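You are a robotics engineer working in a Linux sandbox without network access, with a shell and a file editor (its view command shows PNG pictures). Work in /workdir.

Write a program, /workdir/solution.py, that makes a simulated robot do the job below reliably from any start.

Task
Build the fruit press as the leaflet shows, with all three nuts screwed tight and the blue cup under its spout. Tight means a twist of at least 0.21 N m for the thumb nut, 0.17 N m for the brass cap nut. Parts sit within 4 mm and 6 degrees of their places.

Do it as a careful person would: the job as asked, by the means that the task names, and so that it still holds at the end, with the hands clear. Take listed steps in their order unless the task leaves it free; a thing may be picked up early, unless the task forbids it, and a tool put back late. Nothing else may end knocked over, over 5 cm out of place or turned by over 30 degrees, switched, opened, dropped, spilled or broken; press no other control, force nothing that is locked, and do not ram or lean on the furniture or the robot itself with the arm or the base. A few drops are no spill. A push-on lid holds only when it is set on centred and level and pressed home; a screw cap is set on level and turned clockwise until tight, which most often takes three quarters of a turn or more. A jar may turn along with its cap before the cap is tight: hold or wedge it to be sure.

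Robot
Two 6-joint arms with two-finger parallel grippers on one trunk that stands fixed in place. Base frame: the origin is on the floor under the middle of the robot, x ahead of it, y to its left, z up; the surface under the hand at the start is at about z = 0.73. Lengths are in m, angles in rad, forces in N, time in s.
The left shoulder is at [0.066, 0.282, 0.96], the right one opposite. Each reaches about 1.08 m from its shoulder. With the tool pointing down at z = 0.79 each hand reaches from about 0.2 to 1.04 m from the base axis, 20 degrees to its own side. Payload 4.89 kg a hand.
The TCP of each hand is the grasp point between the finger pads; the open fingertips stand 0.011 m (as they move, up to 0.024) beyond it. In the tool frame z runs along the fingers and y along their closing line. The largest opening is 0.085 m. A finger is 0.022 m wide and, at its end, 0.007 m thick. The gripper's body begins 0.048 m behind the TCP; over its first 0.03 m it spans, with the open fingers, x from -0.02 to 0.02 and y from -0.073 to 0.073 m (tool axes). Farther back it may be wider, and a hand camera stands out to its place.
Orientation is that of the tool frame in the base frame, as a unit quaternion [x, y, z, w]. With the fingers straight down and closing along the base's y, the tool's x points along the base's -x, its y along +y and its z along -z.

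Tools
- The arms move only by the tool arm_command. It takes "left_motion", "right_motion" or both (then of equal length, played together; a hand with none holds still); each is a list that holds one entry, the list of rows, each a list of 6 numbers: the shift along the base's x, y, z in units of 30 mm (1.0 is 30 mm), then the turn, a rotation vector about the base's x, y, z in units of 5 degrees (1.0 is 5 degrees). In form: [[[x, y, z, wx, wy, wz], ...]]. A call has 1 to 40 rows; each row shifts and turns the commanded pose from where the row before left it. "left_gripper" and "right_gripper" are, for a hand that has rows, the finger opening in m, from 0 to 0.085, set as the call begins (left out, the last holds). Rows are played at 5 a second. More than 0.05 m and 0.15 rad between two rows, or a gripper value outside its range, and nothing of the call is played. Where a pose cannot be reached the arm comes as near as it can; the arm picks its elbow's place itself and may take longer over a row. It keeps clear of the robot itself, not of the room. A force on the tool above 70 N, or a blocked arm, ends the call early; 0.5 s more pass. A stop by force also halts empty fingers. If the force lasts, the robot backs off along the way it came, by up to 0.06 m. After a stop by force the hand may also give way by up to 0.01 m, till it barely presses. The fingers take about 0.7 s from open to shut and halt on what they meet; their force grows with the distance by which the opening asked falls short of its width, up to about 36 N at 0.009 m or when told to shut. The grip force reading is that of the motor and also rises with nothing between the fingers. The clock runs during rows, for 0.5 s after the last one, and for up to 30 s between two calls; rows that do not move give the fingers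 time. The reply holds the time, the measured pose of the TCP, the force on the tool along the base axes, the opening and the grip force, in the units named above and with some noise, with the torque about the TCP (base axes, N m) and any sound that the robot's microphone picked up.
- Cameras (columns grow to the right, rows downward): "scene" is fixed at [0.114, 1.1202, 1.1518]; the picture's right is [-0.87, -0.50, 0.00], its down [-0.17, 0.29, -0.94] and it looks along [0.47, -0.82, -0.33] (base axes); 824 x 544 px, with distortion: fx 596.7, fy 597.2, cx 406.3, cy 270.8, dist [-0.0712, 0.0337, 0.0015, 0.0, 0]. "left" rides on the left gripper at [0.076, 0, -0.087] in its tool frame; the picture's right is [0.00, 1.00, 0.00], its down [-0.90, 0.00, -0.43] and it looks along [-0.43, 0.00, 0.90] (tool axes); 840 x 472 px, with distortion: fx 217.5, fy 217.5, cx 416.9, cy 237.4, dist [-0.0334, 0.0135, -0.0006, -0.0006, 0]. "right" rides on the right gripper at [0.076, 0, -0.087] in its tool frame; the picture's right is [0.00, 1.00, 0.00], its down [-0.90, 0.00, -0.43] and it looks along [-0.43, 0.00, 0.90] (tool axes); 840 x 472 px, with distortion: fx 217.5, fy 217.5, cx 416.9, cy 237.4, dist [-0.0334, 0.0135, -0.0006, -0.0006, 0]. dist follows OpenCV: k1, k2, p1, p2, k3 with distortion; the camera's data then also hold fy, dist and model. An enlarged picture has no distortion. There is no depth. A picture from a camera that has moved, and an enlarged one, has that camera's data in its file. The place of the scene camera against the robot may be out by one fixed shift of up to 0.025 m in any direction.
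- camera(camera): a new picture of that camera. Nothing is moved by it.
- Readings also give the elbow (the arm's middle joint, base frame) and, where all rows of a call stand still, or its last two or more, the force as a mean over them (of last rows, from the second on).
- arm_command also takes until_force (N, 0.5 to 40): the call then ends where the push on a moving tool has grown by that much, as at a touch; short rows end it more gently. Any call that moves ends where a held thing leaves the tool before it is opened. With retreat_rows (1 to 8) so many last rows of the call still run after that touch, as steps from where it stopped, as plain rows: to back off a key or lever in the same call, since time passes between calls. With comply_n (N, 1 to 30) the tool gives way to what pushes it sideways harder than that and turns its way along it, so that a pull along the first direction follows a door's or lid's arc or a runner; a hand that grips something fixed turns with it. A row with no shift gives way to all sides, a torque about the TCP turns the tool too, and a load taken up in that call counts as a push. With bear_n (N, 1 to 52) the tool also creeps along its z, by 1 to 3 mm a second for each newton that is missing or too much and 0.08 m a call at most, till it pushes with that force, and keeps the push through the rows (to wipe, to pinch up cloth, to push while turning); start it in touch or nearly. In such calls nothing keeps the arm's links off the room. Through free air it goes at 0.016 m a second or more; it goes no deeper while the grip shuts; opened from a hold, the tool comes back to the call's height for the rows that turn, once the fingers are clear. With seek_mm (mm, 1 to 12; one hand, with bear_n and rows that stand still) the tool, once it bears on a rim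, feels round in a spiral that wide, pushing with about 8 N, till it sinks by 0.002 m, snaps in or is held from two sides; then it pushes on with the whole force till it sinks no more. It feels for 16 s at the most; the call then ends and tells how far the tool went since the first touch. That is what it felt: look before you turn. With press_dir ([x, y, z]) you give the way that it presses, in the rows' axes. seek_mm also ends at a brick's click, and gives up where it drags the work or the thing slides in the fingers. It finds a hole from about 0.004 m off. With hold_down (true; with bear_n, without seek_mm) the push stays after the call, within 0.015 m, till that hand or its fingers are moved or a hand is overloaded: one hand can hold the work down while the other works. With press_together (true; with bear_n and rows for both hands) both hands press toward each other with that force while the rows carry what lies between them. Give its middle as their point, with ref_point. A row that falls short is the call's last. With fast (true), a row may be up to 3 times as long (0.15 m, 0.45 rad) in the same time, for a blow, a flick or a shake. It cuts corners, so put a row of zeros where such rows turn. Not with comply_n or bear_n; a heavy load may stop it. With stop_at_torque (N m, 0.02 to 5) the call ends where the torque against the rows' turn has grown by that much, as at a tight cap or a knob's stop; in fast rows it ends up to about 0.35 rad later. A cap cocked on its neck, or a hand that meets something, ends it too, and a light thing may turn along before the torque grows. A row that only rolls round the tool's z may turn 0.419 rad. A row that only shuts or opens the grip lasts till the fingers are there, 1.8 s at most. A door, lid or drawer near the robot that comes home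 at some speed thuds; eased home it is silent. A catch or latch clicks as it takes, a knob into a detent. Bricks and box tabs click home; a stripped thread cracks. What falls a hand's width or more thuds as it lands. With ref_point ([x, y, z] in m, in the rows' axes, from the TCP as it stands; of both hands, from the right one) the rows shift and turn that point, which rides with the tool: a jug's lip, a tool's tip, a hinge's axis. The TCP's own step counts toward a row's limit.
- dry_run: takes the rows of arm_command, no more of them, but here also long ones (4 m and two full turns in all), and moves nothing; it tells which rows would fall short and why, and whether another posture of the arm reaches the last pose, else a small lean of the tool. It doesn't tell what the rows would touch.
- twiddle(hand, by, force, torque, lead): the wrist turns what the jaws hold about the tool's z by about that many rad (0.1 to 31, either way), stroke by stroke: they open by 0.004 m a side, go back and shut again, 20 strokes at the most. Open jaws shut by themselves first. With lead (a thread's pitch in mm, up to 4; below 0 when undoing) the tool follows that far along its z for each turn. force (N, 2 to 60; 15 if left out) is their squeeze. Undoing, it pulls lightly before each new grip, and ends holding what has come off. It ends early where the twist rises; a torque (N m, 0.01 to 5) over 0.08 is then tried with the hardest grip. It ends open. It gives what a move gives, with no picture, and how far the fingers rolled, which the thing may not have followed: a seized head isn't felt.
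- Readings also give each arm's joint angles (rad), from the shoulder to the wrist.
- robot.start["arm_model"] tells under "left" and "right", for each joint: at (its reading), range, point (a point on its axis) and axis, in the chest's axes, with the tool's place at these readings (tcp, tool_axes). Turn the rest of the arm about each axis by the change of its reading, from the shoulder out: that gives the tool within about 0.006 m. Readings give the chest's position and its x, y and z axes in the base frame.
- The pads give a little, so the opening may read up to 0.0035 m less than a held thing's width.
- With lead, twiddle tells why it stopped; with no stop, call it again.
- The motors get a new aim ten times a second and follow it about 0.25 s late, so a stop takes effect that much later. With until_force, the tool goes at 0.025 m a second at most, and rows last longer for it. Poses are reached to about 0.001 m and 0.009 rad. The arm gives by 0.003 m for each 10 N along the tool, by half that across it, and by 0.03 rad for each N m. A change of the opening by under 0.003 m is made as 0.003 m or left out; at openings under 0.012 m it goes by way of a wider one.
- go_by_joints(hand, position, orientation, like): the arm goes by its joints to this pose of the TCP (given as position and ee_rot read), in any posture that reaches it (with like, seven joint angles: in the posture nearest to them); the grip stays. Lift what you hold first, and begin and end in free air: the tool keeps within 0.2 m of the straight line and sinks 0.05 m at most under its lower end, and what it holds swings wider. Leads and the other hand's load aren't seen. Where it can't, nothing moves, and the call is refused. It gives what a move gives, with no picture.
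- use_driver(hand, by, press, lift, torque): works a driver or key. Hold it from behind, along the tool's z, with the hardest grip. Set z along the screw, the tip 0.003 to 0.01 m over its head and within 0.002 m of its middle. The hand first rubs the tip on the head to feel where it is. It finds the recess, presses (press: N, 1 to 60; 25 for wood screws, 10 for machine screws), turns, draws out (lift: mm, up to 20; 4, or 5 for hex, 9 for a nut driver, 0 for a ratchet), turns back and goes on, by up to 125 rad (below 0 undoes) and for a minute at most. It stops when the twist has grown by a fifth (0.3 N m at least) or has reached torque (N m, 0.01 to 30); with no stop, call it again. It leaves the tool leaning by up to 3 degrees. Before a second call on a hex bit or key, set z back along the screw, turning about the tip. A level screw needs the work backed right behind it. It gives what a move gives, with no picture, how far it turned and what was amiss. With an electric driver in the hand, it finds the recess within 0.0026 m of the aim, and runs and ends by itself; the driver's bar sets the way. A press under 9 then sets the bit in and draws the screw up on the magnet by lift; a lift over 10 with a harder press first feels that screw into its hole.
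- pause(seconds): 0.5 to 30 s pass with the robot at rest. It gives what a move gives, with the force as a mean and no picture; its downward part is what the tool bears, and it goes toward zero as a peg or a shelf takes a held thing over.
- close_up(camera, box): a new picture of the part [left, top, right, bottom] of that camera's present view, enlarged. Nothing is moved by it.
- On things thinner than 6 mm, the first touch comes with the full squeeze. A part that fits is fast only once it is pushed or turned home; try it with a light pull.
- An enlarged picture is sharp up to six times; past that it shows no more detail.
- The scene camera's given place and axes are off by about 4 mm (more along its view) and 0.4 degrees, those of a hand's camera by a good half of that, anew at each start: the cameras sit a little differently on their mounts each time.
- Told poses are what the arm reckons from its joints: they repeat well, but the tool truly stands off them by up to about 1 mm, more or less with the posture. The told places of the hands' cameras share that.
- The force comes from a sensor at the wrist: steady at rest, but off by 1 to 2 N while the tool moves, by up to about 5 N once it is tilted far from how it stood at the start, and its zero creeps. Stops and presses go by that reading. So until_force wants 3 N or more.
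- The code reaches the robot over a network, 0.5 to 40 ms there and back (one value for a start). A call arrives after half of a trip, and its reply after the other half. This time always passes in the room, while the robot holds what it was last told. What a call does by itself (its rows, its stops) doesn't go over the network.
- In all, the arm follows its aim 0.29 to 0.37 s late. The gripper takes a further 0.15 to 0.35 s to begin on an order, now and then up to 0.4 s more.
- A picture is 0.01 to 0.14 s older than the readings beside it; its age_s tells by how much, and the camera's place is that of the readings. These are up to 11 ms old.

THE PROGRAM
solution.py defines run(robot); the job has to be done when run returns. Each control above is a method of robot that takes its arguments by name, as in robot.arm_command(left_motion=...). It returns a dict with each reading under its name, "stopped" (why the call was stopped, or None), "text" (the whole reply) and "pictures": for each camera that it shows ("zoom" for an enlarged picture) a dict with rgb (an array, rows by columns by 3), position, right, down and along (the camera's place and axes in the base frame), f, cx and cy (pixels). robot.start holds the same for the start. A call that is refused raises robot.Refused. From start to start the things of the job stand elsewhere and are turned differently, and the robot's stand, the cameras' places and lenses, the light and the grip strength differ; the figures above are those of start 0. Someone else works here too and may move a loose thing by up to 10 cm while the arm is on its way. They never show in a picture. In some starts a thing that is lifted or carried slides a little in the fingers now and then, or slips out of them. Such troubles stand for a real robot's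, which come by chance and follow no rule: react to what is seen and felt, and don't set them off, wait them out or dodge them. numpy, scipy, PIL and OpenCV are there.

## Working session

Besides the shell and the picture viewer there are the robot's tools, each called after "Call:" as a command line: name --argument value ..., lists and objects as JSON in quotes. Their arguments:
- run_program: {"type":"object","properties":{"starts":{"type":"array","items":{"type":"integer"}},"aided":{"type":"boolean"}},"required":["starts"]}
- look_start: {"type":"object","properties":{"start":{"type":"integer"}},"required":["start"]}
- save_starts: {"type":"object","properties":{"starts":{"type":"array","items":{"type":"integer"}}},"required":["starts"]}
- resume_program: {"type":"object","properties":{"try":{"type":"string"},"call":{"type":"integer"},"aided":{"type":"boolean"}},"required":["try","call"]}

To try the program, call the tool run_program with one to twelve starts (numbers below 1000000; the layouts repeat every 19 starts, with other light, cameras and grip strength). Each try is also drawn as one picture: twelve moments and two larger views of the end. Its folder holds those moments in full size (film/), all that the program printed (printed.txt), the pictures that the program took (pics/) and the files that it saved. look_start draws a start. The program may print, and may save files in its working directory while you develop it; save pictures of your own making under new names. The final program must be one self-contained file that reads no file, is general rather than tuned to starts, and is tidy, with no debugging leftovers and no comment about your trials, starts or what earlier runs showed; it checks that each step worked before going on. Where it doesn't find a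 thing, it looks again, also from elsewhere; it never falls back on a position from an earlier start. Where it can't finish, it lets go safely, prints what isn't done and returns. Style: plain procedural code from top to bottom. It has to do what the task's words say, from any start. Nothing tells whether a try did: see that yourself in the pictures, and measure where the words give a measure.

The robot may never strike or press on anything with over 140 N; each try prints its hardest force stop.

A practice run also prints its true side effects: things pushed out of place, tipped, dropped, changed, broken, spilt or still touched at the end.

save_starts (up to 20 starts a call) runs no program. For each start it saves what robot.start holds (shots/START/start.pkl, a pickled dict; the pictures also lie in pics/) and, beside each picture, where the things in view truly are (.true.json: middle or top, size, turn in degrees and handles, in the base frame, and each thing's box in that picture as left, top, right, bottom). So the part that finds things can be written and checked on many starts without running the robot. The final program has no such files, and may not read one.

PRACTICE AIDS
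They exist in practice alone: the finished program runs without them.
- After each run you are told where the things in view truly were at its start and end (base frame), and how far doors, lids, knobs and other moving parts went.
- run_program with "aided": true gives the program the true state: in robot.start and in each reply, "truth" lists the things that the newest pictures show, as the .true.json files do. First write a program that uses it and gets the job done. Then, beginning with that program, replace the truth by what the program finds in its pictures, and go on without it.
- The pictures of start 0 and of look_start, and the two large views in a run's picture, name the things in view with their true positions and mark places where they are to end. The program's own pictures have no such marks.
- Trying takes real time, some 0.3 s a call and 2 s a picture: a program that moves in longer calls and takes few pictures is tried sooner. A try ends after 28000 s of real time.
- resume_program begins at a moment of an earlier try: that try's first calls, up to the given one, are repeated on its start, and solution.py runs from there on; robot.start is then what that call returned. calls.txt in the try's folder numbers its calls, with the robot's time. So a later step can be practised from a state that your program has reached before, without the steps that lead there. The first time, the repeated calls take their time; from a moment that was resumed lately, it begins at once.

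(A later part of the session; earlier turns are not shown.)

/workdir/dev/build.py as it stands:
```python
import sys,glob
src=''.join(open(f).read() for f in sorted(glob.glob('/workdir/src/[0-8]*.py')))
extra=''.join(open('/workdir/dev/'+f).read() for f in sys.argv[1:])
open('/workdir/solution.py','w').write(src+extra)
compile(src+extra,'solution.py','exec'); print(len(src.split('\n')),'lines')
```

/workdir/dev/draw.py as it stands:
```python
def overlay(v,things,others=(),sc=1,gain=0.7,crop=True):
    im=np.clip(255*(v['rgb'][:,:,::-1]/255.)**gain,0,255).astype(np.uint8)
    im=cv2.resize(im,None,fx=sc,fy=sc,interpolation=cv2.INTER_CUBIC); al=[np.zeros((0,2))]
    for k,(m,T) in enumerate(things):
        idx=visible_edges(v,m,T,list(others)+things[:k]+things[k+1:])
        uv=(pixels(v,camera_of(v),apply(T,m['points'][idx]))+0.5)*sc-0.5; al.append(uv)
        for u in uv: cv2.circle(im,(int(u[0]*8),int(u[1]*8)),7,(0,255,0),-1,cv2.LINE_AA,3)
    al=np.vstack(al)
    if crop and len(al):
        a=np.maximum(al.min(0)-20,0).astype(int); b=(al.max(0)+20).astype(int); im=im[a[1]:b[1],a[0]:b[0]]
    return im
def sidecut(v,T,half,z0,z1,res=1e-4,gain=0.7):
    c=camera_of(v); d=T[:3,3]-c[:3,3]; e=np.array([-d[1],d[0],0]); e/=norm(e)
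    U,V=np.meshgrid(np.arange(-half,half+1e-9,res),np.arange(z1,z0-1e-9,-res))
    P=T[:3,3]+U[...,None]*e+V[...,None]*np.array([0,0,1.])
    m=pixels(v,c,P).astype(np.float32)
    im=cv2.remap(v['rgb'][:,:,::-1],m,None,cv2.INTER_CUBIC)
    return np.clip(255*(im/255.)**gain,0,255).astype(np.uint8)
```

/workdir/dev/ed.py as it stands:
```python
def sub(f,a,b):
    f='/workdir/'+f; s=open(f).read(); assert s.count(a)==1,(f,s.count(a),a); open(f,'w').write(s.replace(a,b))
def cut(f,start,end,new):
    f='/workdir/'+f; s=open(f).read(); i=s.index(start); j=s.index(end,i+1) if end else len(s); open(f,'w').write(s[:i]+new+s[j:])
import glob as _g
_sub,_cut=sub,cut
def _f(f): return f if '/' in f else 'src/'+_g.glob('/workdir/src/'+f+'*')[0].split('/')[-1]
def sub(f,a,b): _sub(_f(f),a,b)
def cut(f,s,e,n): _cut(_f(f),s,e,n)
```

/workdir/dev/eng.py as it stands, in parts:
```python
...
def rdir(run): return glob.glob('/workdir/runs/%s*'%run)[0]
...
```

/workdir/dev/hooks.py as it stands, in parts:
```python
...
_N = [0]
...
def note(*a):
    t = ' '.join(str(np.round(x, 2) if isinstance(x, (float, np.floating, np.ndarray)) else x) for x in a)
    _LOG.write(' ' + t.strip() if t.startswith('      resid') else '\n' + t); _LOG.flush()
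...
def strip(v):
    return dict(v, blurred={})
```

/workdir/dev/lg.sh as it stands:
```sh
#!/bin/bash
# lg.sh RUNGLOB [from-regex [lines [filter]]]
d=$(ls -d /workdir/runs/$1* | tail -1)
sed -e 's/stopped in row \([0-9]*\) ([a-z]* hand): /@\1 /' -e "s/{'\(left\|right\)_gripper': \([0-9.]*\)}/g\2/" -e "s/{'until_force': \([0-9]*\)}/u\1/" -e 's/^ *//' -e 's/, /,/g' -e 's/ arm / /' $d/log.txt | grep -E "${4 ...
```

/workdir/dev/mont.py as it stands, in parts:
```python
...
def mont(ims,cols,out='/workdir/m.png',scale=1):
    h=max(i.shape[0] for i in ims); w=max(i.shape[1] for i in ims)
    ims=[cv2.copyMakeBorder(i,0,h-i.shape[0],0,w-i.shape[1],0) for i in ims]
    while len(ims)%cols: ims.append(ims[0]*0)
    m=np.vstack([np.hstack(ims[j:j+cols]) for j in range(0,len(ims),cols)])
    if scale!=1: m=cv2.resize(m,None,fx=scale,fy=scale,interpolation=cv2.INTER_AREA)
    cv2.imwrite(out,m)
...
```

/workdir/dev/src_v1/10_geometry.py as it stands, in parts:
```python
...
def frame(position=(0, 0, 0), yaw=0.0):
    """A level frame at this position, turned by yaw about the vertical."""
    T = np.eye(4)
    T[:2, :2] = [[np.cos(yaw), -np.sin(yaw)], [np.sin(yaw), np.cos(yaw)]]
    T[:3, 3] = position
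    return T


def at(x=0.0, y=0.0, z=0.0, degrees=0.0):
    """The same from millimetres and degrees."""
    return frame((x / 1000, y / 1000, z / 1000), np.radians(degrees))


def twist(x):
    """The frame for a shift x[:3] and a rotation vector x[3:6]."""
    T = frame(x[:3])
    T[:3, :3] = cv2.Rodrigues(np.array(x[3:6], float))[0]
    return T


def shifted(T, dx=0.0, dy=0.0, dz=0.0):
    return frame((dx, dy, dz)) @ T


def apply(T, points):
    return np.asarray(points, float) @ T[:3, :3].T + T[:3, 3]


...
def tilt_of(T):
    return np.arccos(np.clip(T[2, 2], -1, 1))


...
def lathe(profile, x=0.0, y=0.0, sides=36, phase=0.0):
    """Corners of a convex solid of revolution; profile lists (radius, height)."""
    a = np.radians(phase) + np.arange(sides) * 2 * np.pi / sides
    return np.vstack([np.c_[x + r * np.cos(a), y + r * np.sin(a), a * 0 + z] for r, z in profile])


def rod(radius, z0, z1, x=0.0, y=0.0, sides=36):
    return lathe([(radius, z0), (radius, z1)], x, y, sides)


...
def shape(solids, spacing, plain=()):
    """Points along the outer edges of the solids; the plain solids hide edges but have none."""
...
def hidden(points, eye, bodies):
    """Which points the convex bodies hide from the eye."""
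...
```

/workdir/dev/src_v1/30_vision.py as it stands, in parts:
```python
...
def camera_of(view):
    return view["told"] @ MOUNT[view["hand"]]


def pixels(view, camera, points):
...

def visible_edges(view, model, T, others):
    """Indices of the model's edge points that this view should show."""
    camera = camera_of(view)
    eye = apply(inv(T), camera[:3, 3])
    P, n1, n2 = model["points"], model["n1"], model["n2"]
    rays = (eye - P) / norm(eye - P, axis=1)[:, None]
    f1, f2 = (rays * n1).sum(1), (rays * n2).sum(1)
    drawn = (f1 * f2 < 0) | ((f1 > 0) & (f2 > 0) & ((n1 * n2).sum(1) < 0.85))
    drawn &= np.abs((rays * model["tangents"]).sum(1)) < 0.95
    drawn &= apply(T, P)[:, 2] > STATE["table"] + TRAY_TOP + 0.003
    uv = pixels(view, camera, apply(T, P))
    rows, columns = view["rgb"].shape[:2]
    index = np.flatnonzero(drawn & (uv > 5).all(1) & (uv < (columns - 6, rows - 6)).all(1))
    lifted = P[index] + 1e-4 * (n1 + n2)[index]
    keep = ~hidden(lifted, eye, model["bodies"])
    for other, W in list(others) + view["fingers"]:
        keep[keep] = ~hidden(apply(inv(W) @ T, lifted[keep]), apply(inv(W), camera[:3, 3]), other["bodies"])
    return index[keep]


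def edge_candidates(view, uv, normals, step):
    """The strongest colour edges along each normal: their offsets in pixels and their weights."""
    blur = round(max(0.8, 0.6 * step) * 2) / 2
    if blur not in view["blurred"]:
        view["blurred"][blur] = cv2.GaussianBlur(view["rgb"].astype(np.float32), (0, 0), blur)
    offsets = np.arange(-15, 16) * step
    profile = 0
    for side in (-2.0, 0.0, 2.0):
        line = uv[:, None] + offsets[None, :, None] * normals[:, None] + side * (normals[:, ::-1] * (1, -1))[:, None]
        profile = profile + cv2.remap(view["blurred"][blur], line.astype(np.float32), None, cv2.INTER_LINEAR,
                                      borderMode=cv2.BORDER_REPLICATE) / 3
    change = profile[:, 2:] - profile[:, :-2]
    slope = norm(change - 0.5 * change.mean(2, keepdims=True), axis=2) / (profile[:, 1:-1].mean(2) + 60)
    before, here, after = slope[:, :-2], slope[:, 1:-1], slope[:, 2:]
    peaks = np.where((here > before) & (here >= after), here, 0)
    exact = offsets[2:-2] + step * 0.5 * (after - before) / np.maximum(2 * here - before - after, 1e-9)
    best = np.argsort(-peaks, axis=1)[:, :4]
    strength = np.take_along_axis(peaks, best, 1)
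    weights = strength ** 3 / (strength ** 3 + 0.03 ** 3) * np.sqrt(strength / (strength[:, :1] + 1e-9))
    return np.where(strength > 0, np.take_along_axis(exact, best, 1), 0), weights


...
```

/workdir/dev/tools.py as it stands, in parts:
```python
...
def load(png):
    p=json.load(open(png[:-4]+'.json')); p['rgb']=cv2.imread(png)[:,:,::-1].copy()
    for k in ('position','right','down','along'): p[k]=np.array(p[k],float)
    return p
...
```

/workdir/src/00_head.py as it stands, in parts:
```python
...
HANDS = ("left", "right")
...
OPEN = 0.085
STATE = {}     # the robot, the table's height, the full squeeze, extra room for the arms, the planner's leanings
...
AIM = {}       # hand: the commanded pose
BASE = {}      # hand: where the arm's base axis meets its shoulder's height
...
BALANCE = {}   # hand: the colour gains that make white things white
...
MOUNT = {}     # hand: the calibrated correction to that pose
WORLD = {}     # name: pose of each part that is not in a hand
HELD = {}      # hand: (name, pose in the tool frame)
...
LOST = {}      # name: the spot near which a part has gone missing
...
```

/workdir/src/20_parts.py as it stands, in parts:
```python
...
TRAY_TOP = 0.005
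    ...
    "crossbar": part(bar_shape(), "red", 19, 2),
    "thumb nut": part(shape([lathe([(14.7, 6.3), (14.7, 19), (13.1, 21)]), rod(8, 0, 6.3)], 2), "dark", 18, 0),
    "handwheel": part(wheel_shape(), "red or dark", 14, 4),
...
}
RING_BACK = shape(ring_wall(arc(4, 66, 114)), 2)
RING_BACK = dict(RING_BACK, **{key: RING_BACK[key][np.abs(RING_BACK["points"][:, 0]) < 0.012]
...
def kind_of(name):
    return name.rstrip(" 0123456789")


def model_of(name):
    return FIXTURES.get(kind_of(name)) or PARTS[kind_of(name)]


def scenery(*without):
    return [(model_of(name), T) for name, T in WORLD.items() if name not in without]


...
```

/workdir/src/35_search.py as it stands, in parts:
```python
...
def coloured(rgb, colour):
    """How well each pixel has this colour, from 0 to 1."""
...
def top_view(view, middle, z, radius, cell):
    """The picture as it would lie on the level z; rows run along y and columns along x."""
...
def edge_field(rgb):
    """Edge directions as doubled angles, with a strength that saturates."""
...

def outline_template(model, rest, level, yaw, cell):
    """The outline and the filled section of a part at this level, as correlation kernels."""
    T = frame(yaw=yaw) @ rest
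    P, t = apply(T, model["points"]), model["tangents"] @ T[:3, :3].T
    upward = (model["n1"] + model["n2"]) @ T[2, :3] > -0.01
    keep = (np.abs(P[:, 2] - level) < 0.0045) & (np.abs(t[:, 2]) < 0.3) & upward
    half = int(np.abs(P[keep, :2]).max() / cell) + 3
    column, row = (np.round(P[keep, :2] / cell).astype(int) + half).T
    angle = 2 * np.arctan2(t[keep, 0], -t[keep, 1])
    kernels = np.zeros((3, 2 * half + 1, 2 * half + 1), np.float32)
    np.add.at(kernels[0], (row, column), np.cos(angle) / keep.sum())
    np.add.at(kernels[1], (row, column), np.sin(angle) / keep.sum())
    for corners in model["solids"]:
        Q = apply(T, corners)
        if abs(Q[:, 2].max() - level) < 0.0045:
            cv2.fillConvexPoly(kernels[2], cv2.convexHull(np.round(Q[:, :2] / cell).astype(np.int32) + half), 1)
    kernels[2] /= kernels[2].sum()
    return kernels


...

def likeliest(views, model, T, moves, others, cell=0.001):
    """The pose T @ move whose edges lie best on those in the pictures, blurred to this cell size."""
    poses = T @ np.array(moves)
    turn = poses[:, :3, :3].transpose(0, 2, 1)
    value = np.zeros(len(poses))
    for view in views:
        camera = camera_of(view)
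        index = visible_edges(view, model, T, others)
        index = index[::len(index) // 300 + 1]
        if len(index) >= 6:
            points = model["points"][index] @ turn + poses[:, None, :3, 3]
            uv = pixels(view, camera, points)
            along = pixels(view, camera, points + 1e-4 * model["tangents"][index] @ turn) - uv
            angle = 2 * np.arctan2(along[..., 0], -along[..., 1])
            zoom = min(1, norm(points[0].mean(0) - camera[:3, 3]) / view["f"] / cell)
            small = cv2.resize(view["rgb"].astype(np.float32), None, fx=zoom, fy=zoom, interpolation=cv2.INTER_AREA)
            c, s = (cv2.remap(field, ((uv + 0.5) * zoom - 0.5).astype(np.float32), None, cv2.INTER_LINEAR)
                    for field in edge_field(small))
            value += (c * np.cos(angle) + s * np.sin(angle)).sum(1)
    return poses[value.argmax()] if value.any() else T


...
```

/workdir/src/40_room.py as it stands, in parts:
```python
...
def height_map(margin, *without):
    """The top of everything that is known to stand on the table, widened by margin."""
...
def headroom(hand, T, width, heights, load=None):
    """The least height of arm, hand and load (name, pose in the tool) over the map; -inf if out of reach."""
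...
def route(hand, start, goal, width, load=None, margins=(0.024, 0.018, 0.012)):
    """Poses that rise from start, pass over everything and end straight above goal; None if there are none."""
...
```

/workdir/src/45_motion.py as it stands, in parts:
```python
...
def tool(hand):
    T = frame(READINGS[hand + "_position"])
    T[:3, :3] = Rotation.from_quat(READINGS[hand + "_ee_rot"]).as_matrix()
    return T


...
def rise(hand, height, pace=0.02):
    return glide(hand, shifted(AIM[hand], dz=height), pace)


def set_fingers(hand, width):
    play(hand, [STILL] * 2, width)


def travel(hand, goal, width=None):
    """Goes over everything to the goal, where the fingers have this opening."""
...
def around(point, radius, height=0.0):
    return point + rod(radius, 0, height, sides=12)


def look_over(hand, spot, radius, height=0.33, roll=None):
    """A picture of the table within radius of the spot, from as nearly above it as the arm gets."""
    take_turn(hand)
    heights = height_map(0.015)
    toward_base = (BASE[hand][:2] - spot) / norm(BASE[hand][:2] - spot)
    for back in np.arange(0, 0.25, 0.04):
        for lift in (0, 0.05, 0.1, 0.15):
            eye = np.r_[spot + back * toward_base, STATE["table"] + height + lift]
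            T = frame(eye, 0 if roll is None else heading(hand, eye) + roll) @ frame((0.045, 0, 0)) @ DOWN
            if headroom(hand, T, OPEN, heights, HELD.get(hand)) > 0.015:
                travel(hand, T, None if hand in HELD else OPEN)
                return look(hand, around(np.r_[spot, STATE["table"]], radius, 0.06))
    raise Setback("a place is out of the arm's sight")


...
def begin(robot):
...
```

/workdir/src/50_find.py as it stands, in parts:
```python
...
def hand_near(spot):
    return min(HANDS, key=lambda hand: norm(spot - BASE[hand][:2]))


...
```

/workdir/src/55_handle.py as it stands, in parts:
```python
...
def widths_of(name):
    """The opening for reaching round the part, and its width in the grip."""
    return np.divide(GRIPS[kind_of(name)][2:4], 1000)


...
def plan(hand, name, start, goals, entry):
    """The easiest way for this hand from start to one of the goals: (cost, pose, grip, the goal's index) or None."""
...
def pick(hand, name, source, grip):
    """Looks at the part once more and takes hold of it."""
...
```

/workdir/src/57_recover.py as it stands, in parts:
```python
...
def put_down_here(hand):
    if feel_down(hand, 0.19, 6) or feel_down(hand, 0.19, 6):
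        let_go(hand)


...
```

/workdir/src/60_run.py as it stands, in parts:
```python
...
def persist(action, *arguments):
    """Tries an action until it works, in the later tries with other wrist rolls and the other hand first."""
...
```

```bash
cd /workdir; ls runs/037_start43 runs/037_start43/film; cat dev/eng.py; cat dev/mont.py
```

```text
runs/037_start43:
calls.txt
film
film.png
log.txt
ov
pics
printed.txt
solution.py
state00.pkl
state01.pkl
state02.pkl
state03.pkl
state04.pkl
state05.pkl
state06.pkl
state07.pkl
state08.pkl
state09.pkl
state10.pkl
state11.pkl
state12.pkl
state13.pkl
state14.pkl
state15.pkl
state16.pkl
state17.pkl
stateC.pkl
stateS406.pkl
stateS457.pkl
stateS489.pkl
stateS534.pkl
stateS578.pkl
stateS622.pkl
stateS666.pkl
stateS710.pkl
stateS754.pkl

runs/037_start43/film:
00_0s.png
01_45s.png
02_119s.png
03_173s.png
04_251s.png
05_390s.png
06_552s.png
07_944s.png
08_1148s.png
09_1347s.png
10_1660s.png
11_1917s.png
import sys; sys.path.insert(0,'/workdir/dev')
from tools import *
for f in sorted(glob.glob('/workdir/src/[0-8]*.py')): exec(compile(open(f).read(),f,'exec'))
STATE.update(table=0.73,roll=0.0,leftward=2,wary=0.0)
BALANCE.update(left=np.ones(3,"f"),right=np.ones(3,"f"))
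MOUNT.update({'left':np.eye(4),'right':np.eye(4)})
def note(*a): print(*a)
def mkview(p,hand=None):
    v=dict(p); T=np.eye(4); T[:3,:3]=Rotation.from_matrix(np.c_[p['right'],p['down'],p['along']]).as_matrix(); T[:3,3]=p['position']
    v['told']=T; v['blurred']={}; v['fingers']=[]
    if hand: v['hand']=hand
    return v
exec(open('/workdir/dev/draw.py').read())
def restore(run,k):
    d=pickle.load(open(glob.glob('/workdir/runs/%03d_*'%run)[0]+'/state%02d.pkl'%k,'rb'))
    for n in ('AIM','BASE','LENS','BALANCE','CAMERA','MOUNT','WORLD','HELD','HOME','LOST'): globals()[n].clear(); globals()[n].update(d.get(n,{}))
    BUILT.clear(); BUILT.update(d['BUILT'] if isinstance(d['BUILT'],dict) else {n:'' for n in d['BUILT']}); STATE.update(d['STATE']); return d
def pview(run,n,hand='left',width=85):
    v=mkview(load(glob.glob('/workdir/runs/%03d_*'%run)[0]+'/pics/%03d_zoom.png'%n),hand)
    v['fingers']=[(hand_shape(width),v['told']@inv(CAMERA[hand]))]; return v
def _mm(A, B):
    return '[%.1f %.1f %.1f | %.1f %.1f %.1f]' % tuple(np.r_[(B - A)[:3, 3] * 1000, np.degrees(turn_between(A, B))])
def rdir(run): return glob.glob('/workdir/runs/%s*'%run)[0]
def restore(run,k):
    d=pickle.load(open(rdir(run)+'/state%s.pkl'%(k if isinstance(k,str) else '%02d'%k),'rb'))
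    for n in ('AIM','BASE','LENS','BALANCE','CAMERA','MOUNT','WORLD','HELD','HOME','LOST'): globals()[n].clear(); globals()[n].update(d.get(n,{}))
    BUILT.clear(); BUILT.update(d['BUILT'] if isinstance(d['BUILT'],dict) else {n:'' for n in d['BUILT']}); STATE.update(d['STATE']); return d
def pview(run,n,hand='left',width=85):
    v=mkview(load(rdir(run)+'/pics/%03d_zoom.png'%n),hand)
    v['fingers']=[(hand_shape(width),v['told']@inv(CAMERA[hand]))]; return v
def mm(A,B): return _mm(A,B)
def keep(*a): pass
_N=[0]
def cview(run,n,hand='left',width=85):
    calls=[int(l.split()[0]) for l in open(rdir(run)+'/calls.txt') if 'close_up' in l]
    files=sorted(glob.glob(rdir(run)+'/pics/*_zoom.png'),key=lambda f:int(f.split('/')[-1].split('_')[0]))
    calls=calls[-len(files):] if run[:3] not in ('036',) and len(calls)>len(files) and 'ALL' not in globals() else calls
    return pview(run,int(files[calls.index(n)].split('/')[-1].split('_')[0]),hand,width)
import sys,cv2,numpy as np,glob
def mont(ims,cols,out='/workdir/m.png',scale=1):
    h=max(i.shape[0] for i in ims); w=max(i.shape[1] for i in ims)
    ims=[cv2.copyMakeBorder(i,0,h-i.shape[0],0,w-i.shape[1],0) for i in ims]
    while len(ims)%cols: ims.append(ims[0]*0)
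    m=np.vstack([np.hstack(ims[j:j+cols]) for j in range(0,len(ims),cols)])
    if scale!=1: m=cv2.resize(m,None,fx=scale,fy=scale,interpolation=cv2.INTER_AREA)
    cv2.imwrite(out,m)
if __name__=='__main__':
    cols=int(sys.argv[1]); scale=float(sys.argv[2])
    mont([cv2.imread(f) for f in sys.argv[3:]],cols,scale=scale)
```

```bash
cd /workdir; W=210 dev/lg.sh 037_start43 "#448" 22; ls runs/037_start43/ov | tail -14; cd runs/037_start43/ov; python /workdir/dev/mont.py 2 0.7 $(ls 0439* 0447* 0457*|head -6)
```

```text
#448 959s l n=2  [0.6151,0.1434,1.004] F [-0.4,0.1,0.3] w 0.0288 30.8 
#449 960s l n=2  [0.6151,0.1433,0.9966] F [0.0,0.1,-0.4] w 0.0288 30.9 
#450 962s l n=10 u10 [0.6154,0.1434,0.9888] F [0.0,0.1,0.5] w 0.0288 30.6 @6 TOUCH
down [0.1 0.5 8.5 | 0.1 0.0 -0.2]
#451 1030s twi l n=0 {'hand': 'left','by': np.float64(31.0),'force': 25,'torque': 0.3,'lead': 1.25} [0.6157,0.1433,0.9877] F [-0.4,-0.3,-0.4] w 0.0437 0.0  fingers rolled: 18.326 strokes: 7
#452 1061s twi l n=0 {'hand': 'left','by': np.float64(31.0),'force': 25,'torque': 0.3,'lead': 1.25} [0.6165,0.1435,0.9861] F [0.1,0.6,-0.1] w 0.0 24.8 the grip shut on nothing heard: thud fingers rolled: 3.142 
#453 1063s l n=2 g0.044 [0.6165,0.1434,0.9864] F [0.2,0.2,0.0] w 0.0439 0.1 
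#454 1065s l n=5  [0.6168,0.1437,1.0233] F [-0.4,-0.2,-0.6] w 0.0439 0.1 
#456 1067s l n=7  [0.5983,0.2117,1.073] F [-0.3,0.2,-0.1] w 0.0439 0.0 
measured thumb nut 0 [-13.8 8.9 1.6 | 3.9 0.1 -0.0] 0.16 z 227.64
levelled [-14.1 8.5 2.5 | 0.2 -0.4 -0.0] 0.19
SETBACK the thumb nut is not where it should be call 457
#458 1070s l n=7  [0.6581,0.1587,1.0605] F [-0.4,0.4,0.1] w 0.0439 0.1 
#459 1071s l n=2 g0.085 [0.6581,0.1587,1.0605] F [-0.4,0.8,-0.2] w 0.0847 0.1 
#461 1075s l n=15  [0.6601,0.544,1.0606] F [-0.1,0.0,-0.5] w 0.0847 0.0 
#463 1079s l n=12  [0.6536,0.2729,1.0605] F [-0.4,0.7,-0.9] w 0.0847 0.1 
#465 1084s l n=18  [0.4002,0.6608,1.1404] F [0.0,-0.1,-0.1] w 0.0847 0.1 
#466 1089s r n=23  [0.6581,-0.0592,1.0602] F [-0.1,-1.7,0.1] w 0.0852 0.1 
found again thumb nut 0 [723.35 133.96 735.59]
== thumb nut 0 right call 467 rolls 2.34 -0.1
#468 1092s r n=2 g0.044 [0.6581,-0.0593,1.0602] F [0.1,-1.6,0.3] w 0.0444 0.0 
#469 1098s r n=29  [0.7057,0.0655,0.8526] F [-0.1,-1.3,0.8] w 0.0439 0.0 
#471 1101s r n=9  [0.7238,0.1337,0.8027] F [-0.2,-0.9,0.3] w 0.0439 0.0 
0439_mthumbnut0_0.jpg
0439_mthumbnut0_1.jpg
0445_holdthumbnut0_0.jpg
0447_setthumbnut0_0.jpg
0447_setthumbnut0_1.jpg
0457_mthumbnut0_0.jpg
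0457_mthumbnut0_1.jpg
0472_mthumbnut0_0.jpg
0472_mthumbnut0_1.jpg
0478_holdthumbnut0_0.jpg
0480_setthumbnut0_0.jpg
0480_setthumbnut0_1.jpg
0489_mthumbnut0_0.jpg
0489_mthumbnut0_1.jpg
```

View /workdir/m.png

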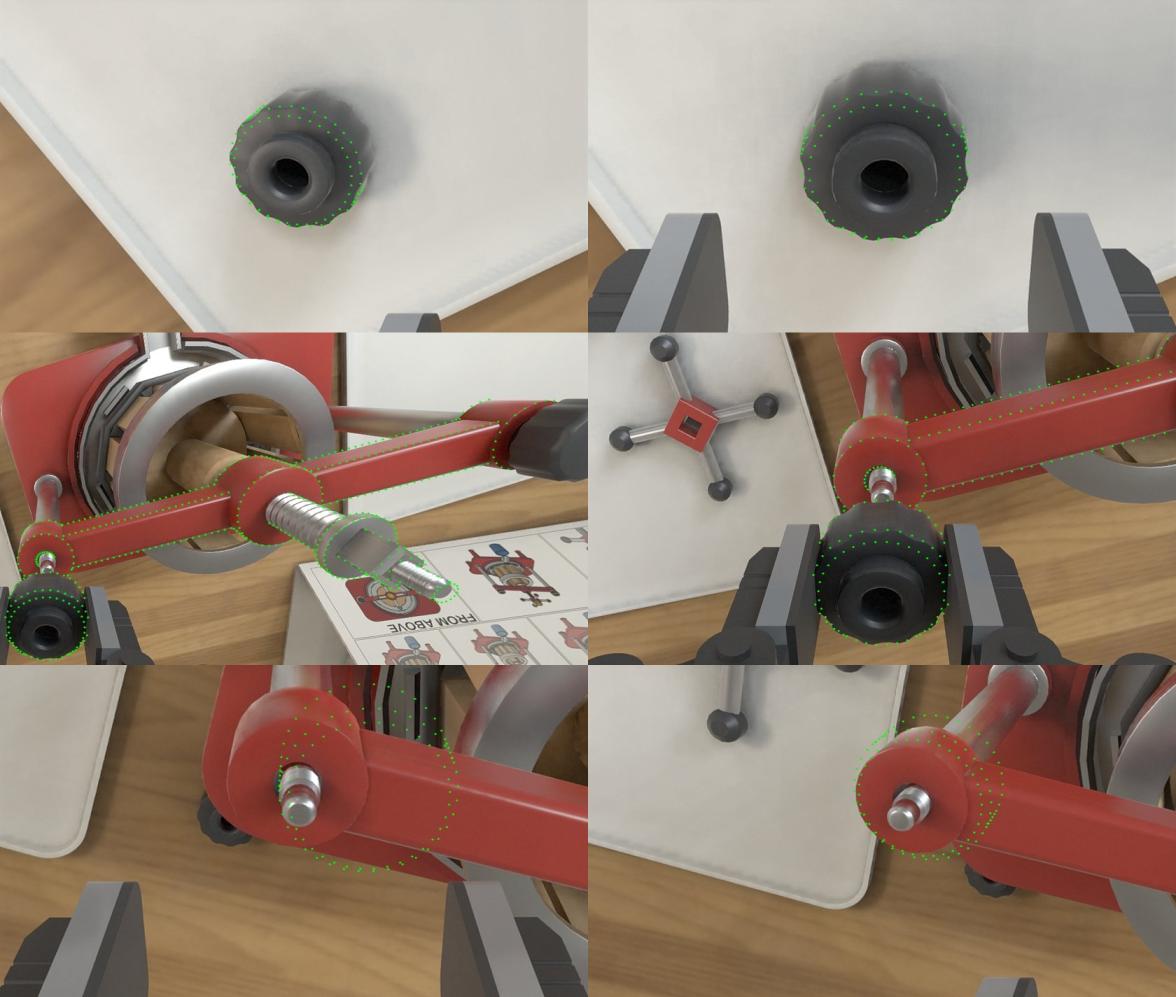

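```bash
cd /workdir; W=190 dev/lg.sh 037_start58 "#176" 22; python - <<'EOF'
import sys; sys.path.insert(0,'/workdir/dev')
from eng import *
from mont import mont
ims=[]
for run,after in (('037_start58',176),('037_start58',269),('037_start56',248),('037_start44',317),('037_start44',330),('037_start43',406)):
    calls=[int(l.split()[0]) for l in open(rdir(run)+'/calls.txt') if 'close_up' in l]
    files=sorted(glob.glob(rdir(run)+'/pics/*_zoom.png'),key=lambda f:int(f.split('/')[-1].split('_')[0]))
    k=[i for i,c in enumerate(calls) if c>after][0]; print(run,calls[k],len(calls),len(files),files[k-(len(calls)-len(files))][-14:])
    ims.append(cv2.imread(files[k-(len(calls)-len(files))]))
mont(ims,2,scale=0.8)
EOF
```

```text
#176 338s l n=26  [0.6249,0.0111,1.0248] F [0.3,1.1,0.0] w 0.0 22.6 @13 the held thing left the tool heard: thud
SETBACK the stave is not in the fingers any more call 176
#177 341s l n=9  [0.6687,0.019,1.0596] F [-0.6,0.7,0.8] w 0.0 22.3 
#178 343s l n=2 g0.085 [0.6687,0.019,1.0596] F [-0.5,0.8,0.8] w 0.0853 0.1 
found again stave 7 [604.33 -24.61 734.99]
== stave 7 left call 179 rolls -0.19 0.54
#180 347s l n=2 g0.022 [0.6687,0.019,1.0596] F [-0.2,0.8,0.6] w 0.0224 0.1 
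#181 350s l n=12  [0.5602,-0.079,0.919] F [0.3,0.9,0.7] w 0.0224 0.1 
#183 352s l n=8  [0.6041,-0.025,0.8689] F [0.1,0.9,0.7] w 0.0224 0.1 
measured stave 7 [-0.5 0.1 0.7 | -0.2 0.0 1.3] 0.82 z 5.67
levelled [-0.4 0.3 0.6 | 0.0 0.0 1.4] 0.8
#185 354s l n=2  [0.6043,-0.0245,0.8528] F [-0.4,0.8,0.9] w 0.0224 0.0 
#186 356s l n=9 u4 [0.6042,-0.0243,0.8255] F [0.7,1.2,1.1] w 0.0224 0.0 
at grip [0.3 0.0 -0.3 | -0.1 0.3 -0.2]
#187 358s l n=2 g0.0 [0.6042,-0.0243,0.8255] F [0.7,1.0,1.0] w 0.0089 27.7 
#188 360s l n=5  [0.6042,-0.0244,0.8557] F [0.3,0.9,-0.3] w 0.0089 28.1 
#189 365s l n=20  [0.6856,0.1086,0.9411] F [-0.1,0.6,0.7] w 0.0089 28.2 
hold [-0.5 -0.1 0.0 | -0.0 0.1 -0.0] 0.76 0.76 0.76
support floor [-0.5 -1.1 0.0 | 0.0 0.0 -0.1] 0.44
#193 367s l n=2  [0.6855,0.1077,0.9282] F [0.0,0.7,0.5] w 0.0089 27.7 
#194 368s l n=2  [0.6853,0.1076,0.9198] F [-0.1,0.9,0.8] w 0.0089 27.8 
#195 370s l n=11 u10 [0.6856,0.107,0.8998] F [0.6,0.9,1.4] w 0.0089 27.8 @10 TOUCH
down [0.3 -0.5 1.0 | -0.1 -0.2 0.1]
037_start58 179 120 120 s/208_zoom.png
037_start58 272 120 120 s/308_zoom.png
037_start56 252 172 172 s/287_zoom.png
037_start44 320 182 182 s/361_zoom.png
037_start44 333 182 182 s/374_zoom.png
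037_start43 410 260 260 s/454_zoom.png
```

View /workdir/m.png

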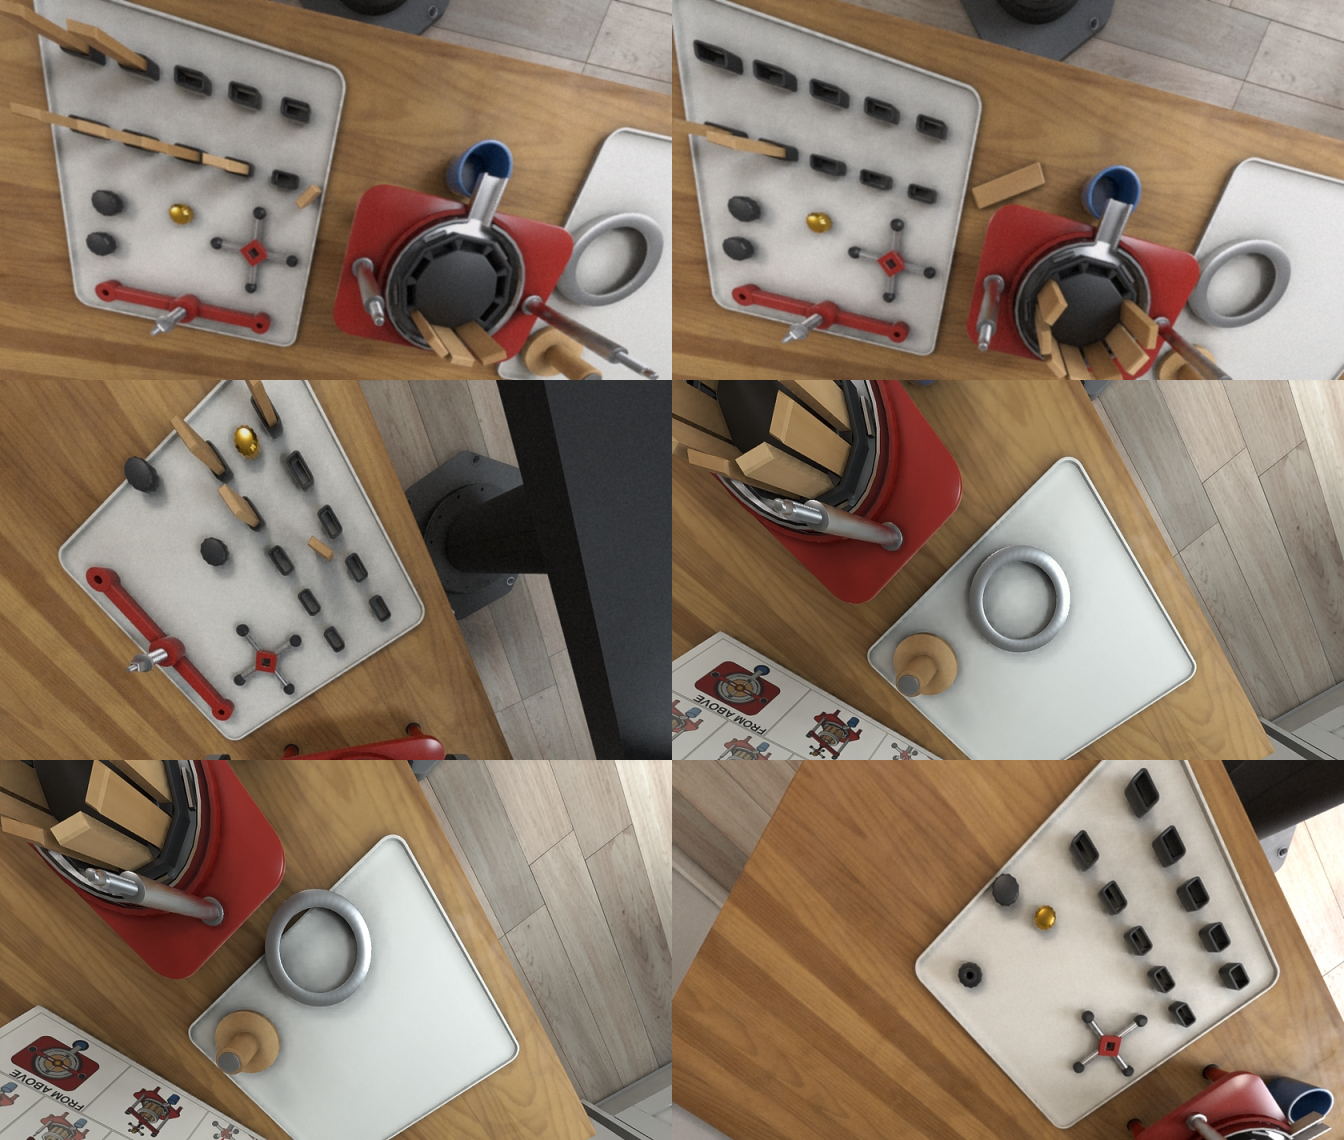

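```bash
cd /workdir; cp -r src dev/src_v2; grep -h -B1 -A3 "not in the fingers\|left the tool" runs/027*/log.txt | grep -E "left the tool" | cut -c1-200; cat dev/draw.py; sed -n 1,40p dev/t_plan.py; cat dev/tools.py | head -30
```

```text
    #138 259s arm l n=15  [0.698, 0.3212, 1.0069] F [0.3, -0.4, 0.6] w 0.0 21.5 stopped in row 5 (left hand): the held thing left the tool
    #70 150s arm l n=26  [0.656, 0.4986, 1.0151] F [0.8, 0.3, -0.4] w 0.0 22.6 stopped in row 12 (left hand): the held thing left the tool
    #331 546s arm l n=22  [0.5754, 0.45, 0.9446] F [-0.1, -0.2, -0.7] w 0.0 24.1 stopped in row 6 (left hand): the held thing left the tool
    #570 1406s arm l n=5  [0.6164, 0.2499, 1.0768] F [0.6, -0.5, -0.6] w 0.0 21.4 stopped in row 5 (left hand): the held thing left the tool
    #179 372s arm l n=15  [0.5305, 0.2392, 1.0057] F [-0.4, -0.6, -0.5] w 0.0 23.0 stopped in row 5 (left hand): the held thing left the tool
def overlay(v,things,others=(),sc=1,gain=0.7,crop=True):
    im=np.clip(255*(v['rgb'][:,:,::-1]/255.)**gain,0,255).astype(np.uint8)
    im=cv2.resize(im,None,fx=sc,fy=sc,interpolation=cv2.INTER_CUBIC); al=[np.zeros((0,2))]
    for k,(m,T) in enumerate(things):
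        idx=visible_edges(v,m,T,list(others)+things[:k]+things[k+1:])
        uv=(pixels(v,camera_of(v),apply(T,m['points'][idx]))+0.5)*sc-0.5; al.append(uv)
        for u in uv: cv2.circle(im,(int(u[0]*8),int(u[1]*8)),7,(0,255,0),-1,cv2.LINE_AA,3)
    al=np.vstack(al)
    if crop and len(al):
        a=np.maximum(al.min(0)-20,0).astype(int); b=(al.max(0)+20).astype(int); im=im[a[1]:b[1],a[0]:b[0]]
    return im
def sidecut(v,T,half,z0,z1,res=1e-4,gain=0.7):
    c=camera_of(v); d=T[:3,3]-c[:3,3]; e=np.array([-d[1],d[0],0]); e/=norm(e)
    U,V=np.meshgrid(np.arange(-half,half+1e-9,res),np.arange(z1,z0-1e-9,-res))
    P=T[:3,3]+U[...,None]*e+V[...,None]*np.array([0,0,1.])
    m=pixels(v,c,P).astype(np.float32)
    im=cv2.remap(v['rgb'][:,:,::-1],m,None,cv2.INTER_CUBIC)
    return np.clip(255*(im/255.)**gain,0,255).astype(np.uint8)
import sys; sys.path.insert(0,'/workdir/dev')
from eng import *
def rack_of():
    P=np.array([WORLD['holder %d'%k][:3,3] for k in range(10)]); y=wrap(yaw_of(WORLD['holder 0'])+np.pi/2,np.pi)-np.pi/2
    return frame(P.mean(0),y)
SMALL=('crossbar','handwheel','cap nut','thumb nut 0','thumb nut 1')
def layout(i):
    restore('027_start22',0); R=rack_of(); rel={n:inv(R)@WORLD[n] for n in SMALL}
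    t=truth(i); WORLD.clear(); STATE['table']=0.73
    def fr(th,z): return frame((th['centre'][0],th['centre'][1],z),np.radians(th['yaw']))
    for a,b in (('cup','tasting cup'),('pan','juice pan'),('floor','basket floor'),('hoop','basket hoop'),('plunger','press plunger')):
        if b not in t: print('missing',b); return False
        WORLD[a]=fr(t[b][0],0.735)
    WORLD['pan']=WORLD['pan']@at(y=21)
    WORLD['stand']=fr(t['fruit press stand'][0],0.73)
    S=t['wooden stave']; P=np.array([s['centre'] for s in S]); R=frame(np.r_[P.mean(0)[:2],0.735],np.radians(S[0]['yaw']))
    if len(S)!=10: print('staves',len(S))
    for k,(x,y) in enumerate(RACK): WORLD[f'stave {k}']=WORLD[f'holder {k}']=R@at(x,y)
    for n in SMALL: WORLD[n]=R@rel[n]
    behind=max(apply(WORLD[n],model_of(n)['corners'])[:,0].max() for n in ('pan','plunger','cup','floor','hoop'))
    WORLD['leaflet']=frame((behind+0.04,WORLD['stand'][1,3]+0.3,0.73)); HOME.clear(); HOME.update((n,T) for n,T in WORLD.items() if n!='leaflet'); BUILT.clear()
    return True
if __name__=='__main__':
  if sys.argv[1]=='rel':
    for s in (19,20,21,22,23,24,25,28):
        restore('027_start%d'%s,0); R=rack_of(); print(s,round(np.degrees(yaw_of(R))),*[(apply(inv(R),WORLD[n][:3,3])[:2]*1000).round() for n in SMALL],round(np.degrees(wrap(yaw_of(inv(R)@WORLD['crossbar']),np.pi))))
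  else:
   for i in map(int,sys.argv[1:]):
    if not layout(i): continue
    out=''
    for kind,support,place,count,entry in leaflet_steps():
        goals=[WORLD[support]@place@t for t in turns(count)]
        names=sorted((n for n in WORLD if kind_of(n)==kind and n not in BUILT),key=lambda n:norm(WORLD[n][:3,3]-BASE['left']))
        c=choose(names,goals,entry/1000)
        n=c[1] if c else names[0]; out+=(c[0][0] if c else '['+kind+']')
        WORLD[n]=WORLD[support]@place; BUILT[n]=support
    print(i,out,flush=True)
import numpy as np, cv2, json, pickle, glob, sys
sys.path.insert(0,'/workdir/dev')
from mont import mont
def load(png):
    p=json.load(open(png[:-4]+'.json')); p['rgb']=cv2.imread(png)[:,:,::-1].copy()
    for k in ('position','right','down','along'): p[k]=np.array(p[k],float)
    return p
def proj(pic,P):
    d=np.asarray(P,float)-pic['position']
    z=d@pic['along']; z=np.where(z>1e-3,z,1e-3); x=d@pic['right']/z; y=d@pic['down']/z
    k=pic.get('dist',[0]*5); r2=np.minimum(x*x+y*y,6); s=1+k[0]*r2+k[1]*r2*r2
    xd=x*s+2*k[2]*x*y+k[3]*(r2+2*x*x); yd=y*s+k[2]*(r2+2*y*y)+2*k[3]*x*y
    return np.stack([pic['cx']+pic['f']*xd,pic['cy']+pic.get('fy',pic['f'])*yd],-1)
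def ortho(pic,c,z,half,res,yaw=0):
    # picture right = local +x, up = local +y
    hx,hy=(half,half) if np.isscalar(half) else half
    u=np.arange(-hx,hx+1e-9,res); v=np.arange(hy,-hy-1e-9,-res)
    U,V=np.meshgrid(u,v); a=np.radians(yaw)
    P=np.stack([c[0]+U*np.cos(a)-V*np.sin(a),c[1]+U*np.sin(a)+V*np.cos(a),U*0+z],-1)
    m=proj(pic,P).astype(np.float32)
    return cv2.remap(pic['rgb'][:,:,::-1],m[...,0],m[...,1],cv2.INTER_CUBIC)
def grid(im,res,step=0.01,col=(0,255,0)):
    h,w=im.shape[:2]; o=im.copy()
    for i in range(-40,41):
        x=int(round((w-1)/2+i*step/res)); y=int(round((h-1)/2-i*step/res))
        if 0<=x<w: cv2.line(o,(x,0),(x,h),col,1); cv2.putText(im,str(int(round(i*step*1000))),(x+1,10),0,0.35,(0,255,255),1)
        if 0<=y<h: cv2.line(o,(0,y),(w,y),col,1); cv2.putText(im,str(int(round(i*step*1000))),(1,y-1),0,0.35,(0,255,255),1)
    return cv2.addWeighted(im,0.75,o,0.25,0)
def truth(i):
    d={}
```

```bash
cd /workdir; python - <<'EOF'
import sys; sys.path.insert(0,'dev')
from ed import *
# ---- parts: resting poses, the thumb nut's hole
sub('20_parts','''shape([lathe([(14.7, 6.3), (14.7, 19), (13.1, 21)]), rod(8, 0, 6.3)], 2), "dark", 18, 0),''',
 '''shape([lathe([(14.7, 6.3), (14.7, 19), (13.1, 21)]), rod(8, 0, 6.3), rod(3.5, -0.1, 1)], 2),
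                      "dark", 18, 0),''')
sub('20_parts','''RING_BACK = shape(''','''# kind: the turns about x and y (degrees) in which a fallen part can come to lie; in the first it lies on its side
FALLS = {"cup": ((86, 0), (180, 0)), "stave": ((90, 0), (0, 90)), "hoop": ((180, 0),), "plunger": ((110, 0), (180, 0)),
         "crossbar": ((95, 0),), "thumb nut": ((90, 0), (46, 0), (180, 0)), "cap nut": ((90, 0), (131, 0), (180, 0))}
RING_BACK = shape(''')
sub('20_parts','''def scenery(*without):''','''def rests_of(name):
    """The part's poses on a level top, upright first, each in a level frame under its middle."""
    rests = [np.eye(4)]
    for angles in FALLS.get(kind_of(name), ()):
        T = twist(np.r_[0, 0, 0, np.radians(angles), 0])
        low, high = (limit(apply(T, model_of(name)["corners"]), axis=0) for limit in (np.min, np.max))
        rests.append(frame(-np.r_[(low + high)[:2] / 2, low[2]]) @ T)
    return rests


def scenery(*without):''')
# ---- vision
cut('30_vision','def visible_edges','def edge_candidates','''def facing_edges(model, eye):
    """Which of the model's edge points are on an outline or a crease for an eye at this place in its frame."""
    rays = (eye - model["points"]) / norm(eye - model["points"], axis=1)[:, None]
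    f1, f2, along = ((rays * model[key]).sum(1) for key in ("n1", "n2", "tangents"))
    crease = (model["n1"] * model["n2"]).sum(1) < 0.85
    return ((f1 * f2 < 0) | ((f1 > 0) & (f2 > 0) & crease)) & (np.abs(along) < 0.95)


def visible_edges(view, model, T, others):
    """Indices of the model's edge points that this view should show."""
    camera = camera_of(view)
    eye, points = apply(inv(T), camera[:3, 3]), apply(T, model["points"])
    drawn = facing_edges(model, eye) & (points[:, 2] > STATE["table"] + TRAY_TOP + 0.003)
    uv = pixels(view, camera, points)
    rows, columns = view["rgb"].shape[:2]
    index = np.flatnonzero(drawn & (uv > 5).all(1) & (uv < (columns - 6, rows - 6)).all(1))
    lifted = (model["points"] + 1e-4 * (model["n1"] + model["n2"]))[index]
    keep = ~hidden(lifted, eye, model["bodies"])
    for other, W in list(others) + view["fingers"]:
        keep[keep] = ~hidden(apply(inv(W) @ T, lifted[keep]), apply(inv(W), camera[:3, 3]), other["bodies"])
    return index[keep]


''')
cut('35_search','def outline_template','def likeliest','''def outline_template(model, T, cell):
    """The outline and the filled area of a part from above, as correlation kernels; if upright, only at its level."""
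    P, t = apply(T, model["points"]), model["tangents"] @ T[:3, :3].T
    solids = [apply(T, corners) for corners in model["solids"]]
    if tilt_of(T) < 0.01:
        upward = (model["n1"] + model["n2"])[:, 2] > -0.01
        keep = (np.abs(P[:, 2] - model["level"]) < 0.0045) & (np.abs(t[:, 2]) < 0.3) & upward
        solids = [Q for Q in solids if abs(Q[:, 2].max() - model["level"]) < 0.0045]
    else:
        eye = apply(inv(T), (0, 0, 10))
        keep = facing_edges(model, eye) & (np.abs(t[:, 2]) < 0.7)
        keep &= ~hidden(model["points"] + 1e-4 * (model["n1"] + model["n2"]), eye, model["bodies"])
    half = int(np.abs(np.vstack(solids + [P[keep]])[:, :2]).max() / cell) + 3
    column, row = (np.round(P[keep, :2] / cell).astype(int) + half).T
    angle = 2 * np.arctan2(t[keep, 0], -t[keep, 1])
    kernels = np.zeros((3, 2 * half + 1, 2 * half + 1), np.float32)
    np.add.at(kernels[0], (row, column), np.cos(angle) / keep.sum())
    np.add.at(kernels[1], (row, column), np.sin(angle) / keep.sum())
    for Q in solids:
        cv2.fillConvexPoly(kernels[2], cv2.convexHull(np.round(Q[:, :2] / cell).astype(np.int32) + half), 1)
    kernels[2] /= kernels[2].sum()
    return kernels


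def search(view, model, middle, radius, foot, count, rest=np.eye(4)):
    """The likeliest poses, with their values, of a part that rests on the height foot within radius of middle."""
    corners = apply(rest, model["corners"])
    level = model["level"] if tilt_of(rest) < 0.01 else 0.6 * corners[:, 2].max()
    symmetry = model["symmetry"] if abs(rest[2, 2]) > 0.99 else 1
    size = norm(corners[:, :2], axis=1).max()
    cell = 0.001 if size < 0.03 else 0.0015 if size < 0.07 else 0.002
    rgb, x, y, seen = top_view(view, middle, foot + level, radius + size, cell)
    fields = [f * seen for f in edge_field(rgb) + (coloured(rgb, model["colour"]).astype(np.float32),)]
    steps = int(2 * np.pi / symmetry * size / cell / 2.5) + 1 if symmetry else 1
    best, best_yaw = np.full(x.shape, -1.0), np.zeros(x.shape)
    for yaw in np.arange(steps) * 2 * np.pi / max(symmetry, 1) / steps:
        c, s, fill = (cv2.filter2D(f, -1, k, borderType=cv2.BORDER_CONSTANT)
                      for f, k in zip(fields, outline_template(model, frame(yaw=yaw) @ rest, cell)))
        value = (c + s + 0.2) * np.clip(fill / 0.7, 0, 1)
        best_yaw[value > best] = yaw
        best = np.maximum(best, value)
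    best[np.hypot(x - middle[0], y - middle[1]) > radius] = -1
    found = []
    while len(found) < count and best.max() > 0.3:
        peak = np.unravel_index(best.argmax(), best.shape)
        found.append((frame((x[peak], y[peak], foot), best_yaw[peak]) @ rest, best[peak]))
        best[np.hypot(x - x[peak], y - y[peak]) < max(0.012, size / 4)] = -1
    return found


''')
# ---- looking from aside
sub('45_motion','''def look_over(hand, spot, radius, height=0.33, roll=None):
    """A picture of the table within radius of the spot, from as nearly above it as the arm gets."""''',
'''def look_over(hand, spot, radius, height=0.33, roll=None, aside=(0, 0), foot=0.0):
    """A picture of what stands on the level foot within radius of the spot, from as nearly above it as the arm gets."""''')
sub('45_motion','eye = np.r_[spot + back * toward_base, STATE["table"] + height + lift]','eye = np.r_[spot + aside + back * toward_base, STATE["table"] + foot + height + lift]')
sub('45_motion','around(np.r_[spot, STATE["table"]], radius, 0.06)','around(np.r_[spot, STATE["table"] + foot], radius, 0.06)')
EOF
cat > dev/x_drop.py <<'EOF'

def views_of(spot, radius, height, foot=0.0):
    hand = hand_near(spot)
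    return [look_over(hand, spot, radius, height, None, np.multiply(a, height), foot) for a in ((0, 0), (-0.1, 0.33), (-0.1, -0.33))]
def drop(name, rng):
    for hand in sorted(HANDS, key=lambda h: norm(WORLD[name][:2, 3] - BASE[h][:2])):
        way = plan(hand, name, WORLD[name], [WORLD[name]], 0.02)
        if way: break
    pick(hand, name, *way[1:3]); rise(hand, 0.03, 0.008)
    for _ in range(50):
        xy = WORLD['stand'][:2, 3] + (AIM[hand][:2, 3] - WORLD['stand'][:2, 3]) * rng.uniform(0.25, 1) + rng.normal(size=2) * 0.02
        goal = twist(np.r_[0, 0, 0, rng.normal(size=2) * (0.12 if kind_of(name) in ('pan', 'floor', 'hoop', 'handwheel') else 0.35), 0]) @ AIM[hand]; goal[:3, 3] = np.r_[xy, AIM[hand][2, 3]]
        room = headroom(hand, goal, OPEN, height_map(0.02), HELD[hand])
        goal = shifted(goal, dz=rng.uniform(0.02, 0.07) - room)
        if np.isfinite(room) and headroom(hand, goal, OPEN, height_map(0.02), HELD[hand]) > 0.01 and route(hand, AIM[hand], goal, 0.03, HELD[hand]): break
    travel(hand, goal)
    name, hold = HELD.pop(hand); LOST[name] = (tool(hand) @ hold)[:2, 3]
    set_fingers(hand, widths_of(name)[0] + 0.008); rise(hand, 0.04)
def run(robot):
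    cfg = _json.load(open('/workdir/dev/cfg.json'))
    try:
        begin(robot); assert persist(survey)
        rng = np.random.default_rng(int(abs(WORLD['stand'][0, 3]) * 1e6))
        names = ['stave 0', 'stave 9', 'stave 5', 'stave 2', 'thumb nut 0', 'thumb nut 1', 'cap nut', 'plunger', 'cup', 'crossbar', 'hoop', 'handwheel', 'pan', 'floor']
        for k, name in enumerate(rng.permutation(names)[:cfg['count']]):
            name = str(name)
            try:
                drop(name, rng); spot = LOST.pop(name)
                views = views_of(spot, 0.17, 0.3)
                _pk.dump(dict(name=name, spot=spot, views=[strip(v) for v in views], WORLD=dict(WORLD), MOUNT=dict(MOUNT), BALANCE=dict(BALANCE), table=STATE['table'], N=_N[0]), open('drop%d.pkl' % k, 'wb'))
                note('DROPPED', name, spot, 'call', _N[0])
            except Exception:
                note('FAIL', _tb.format_exc())
                for h in list(HELD): put_down_here(h)
    except Exception:
        note('FAIL', _tb.format_exc())
EOF
echo '{"count":8}' > dev/cfg.json; python dev/build.py hooks.py x_drop.py
```

```text
1532 lines
```

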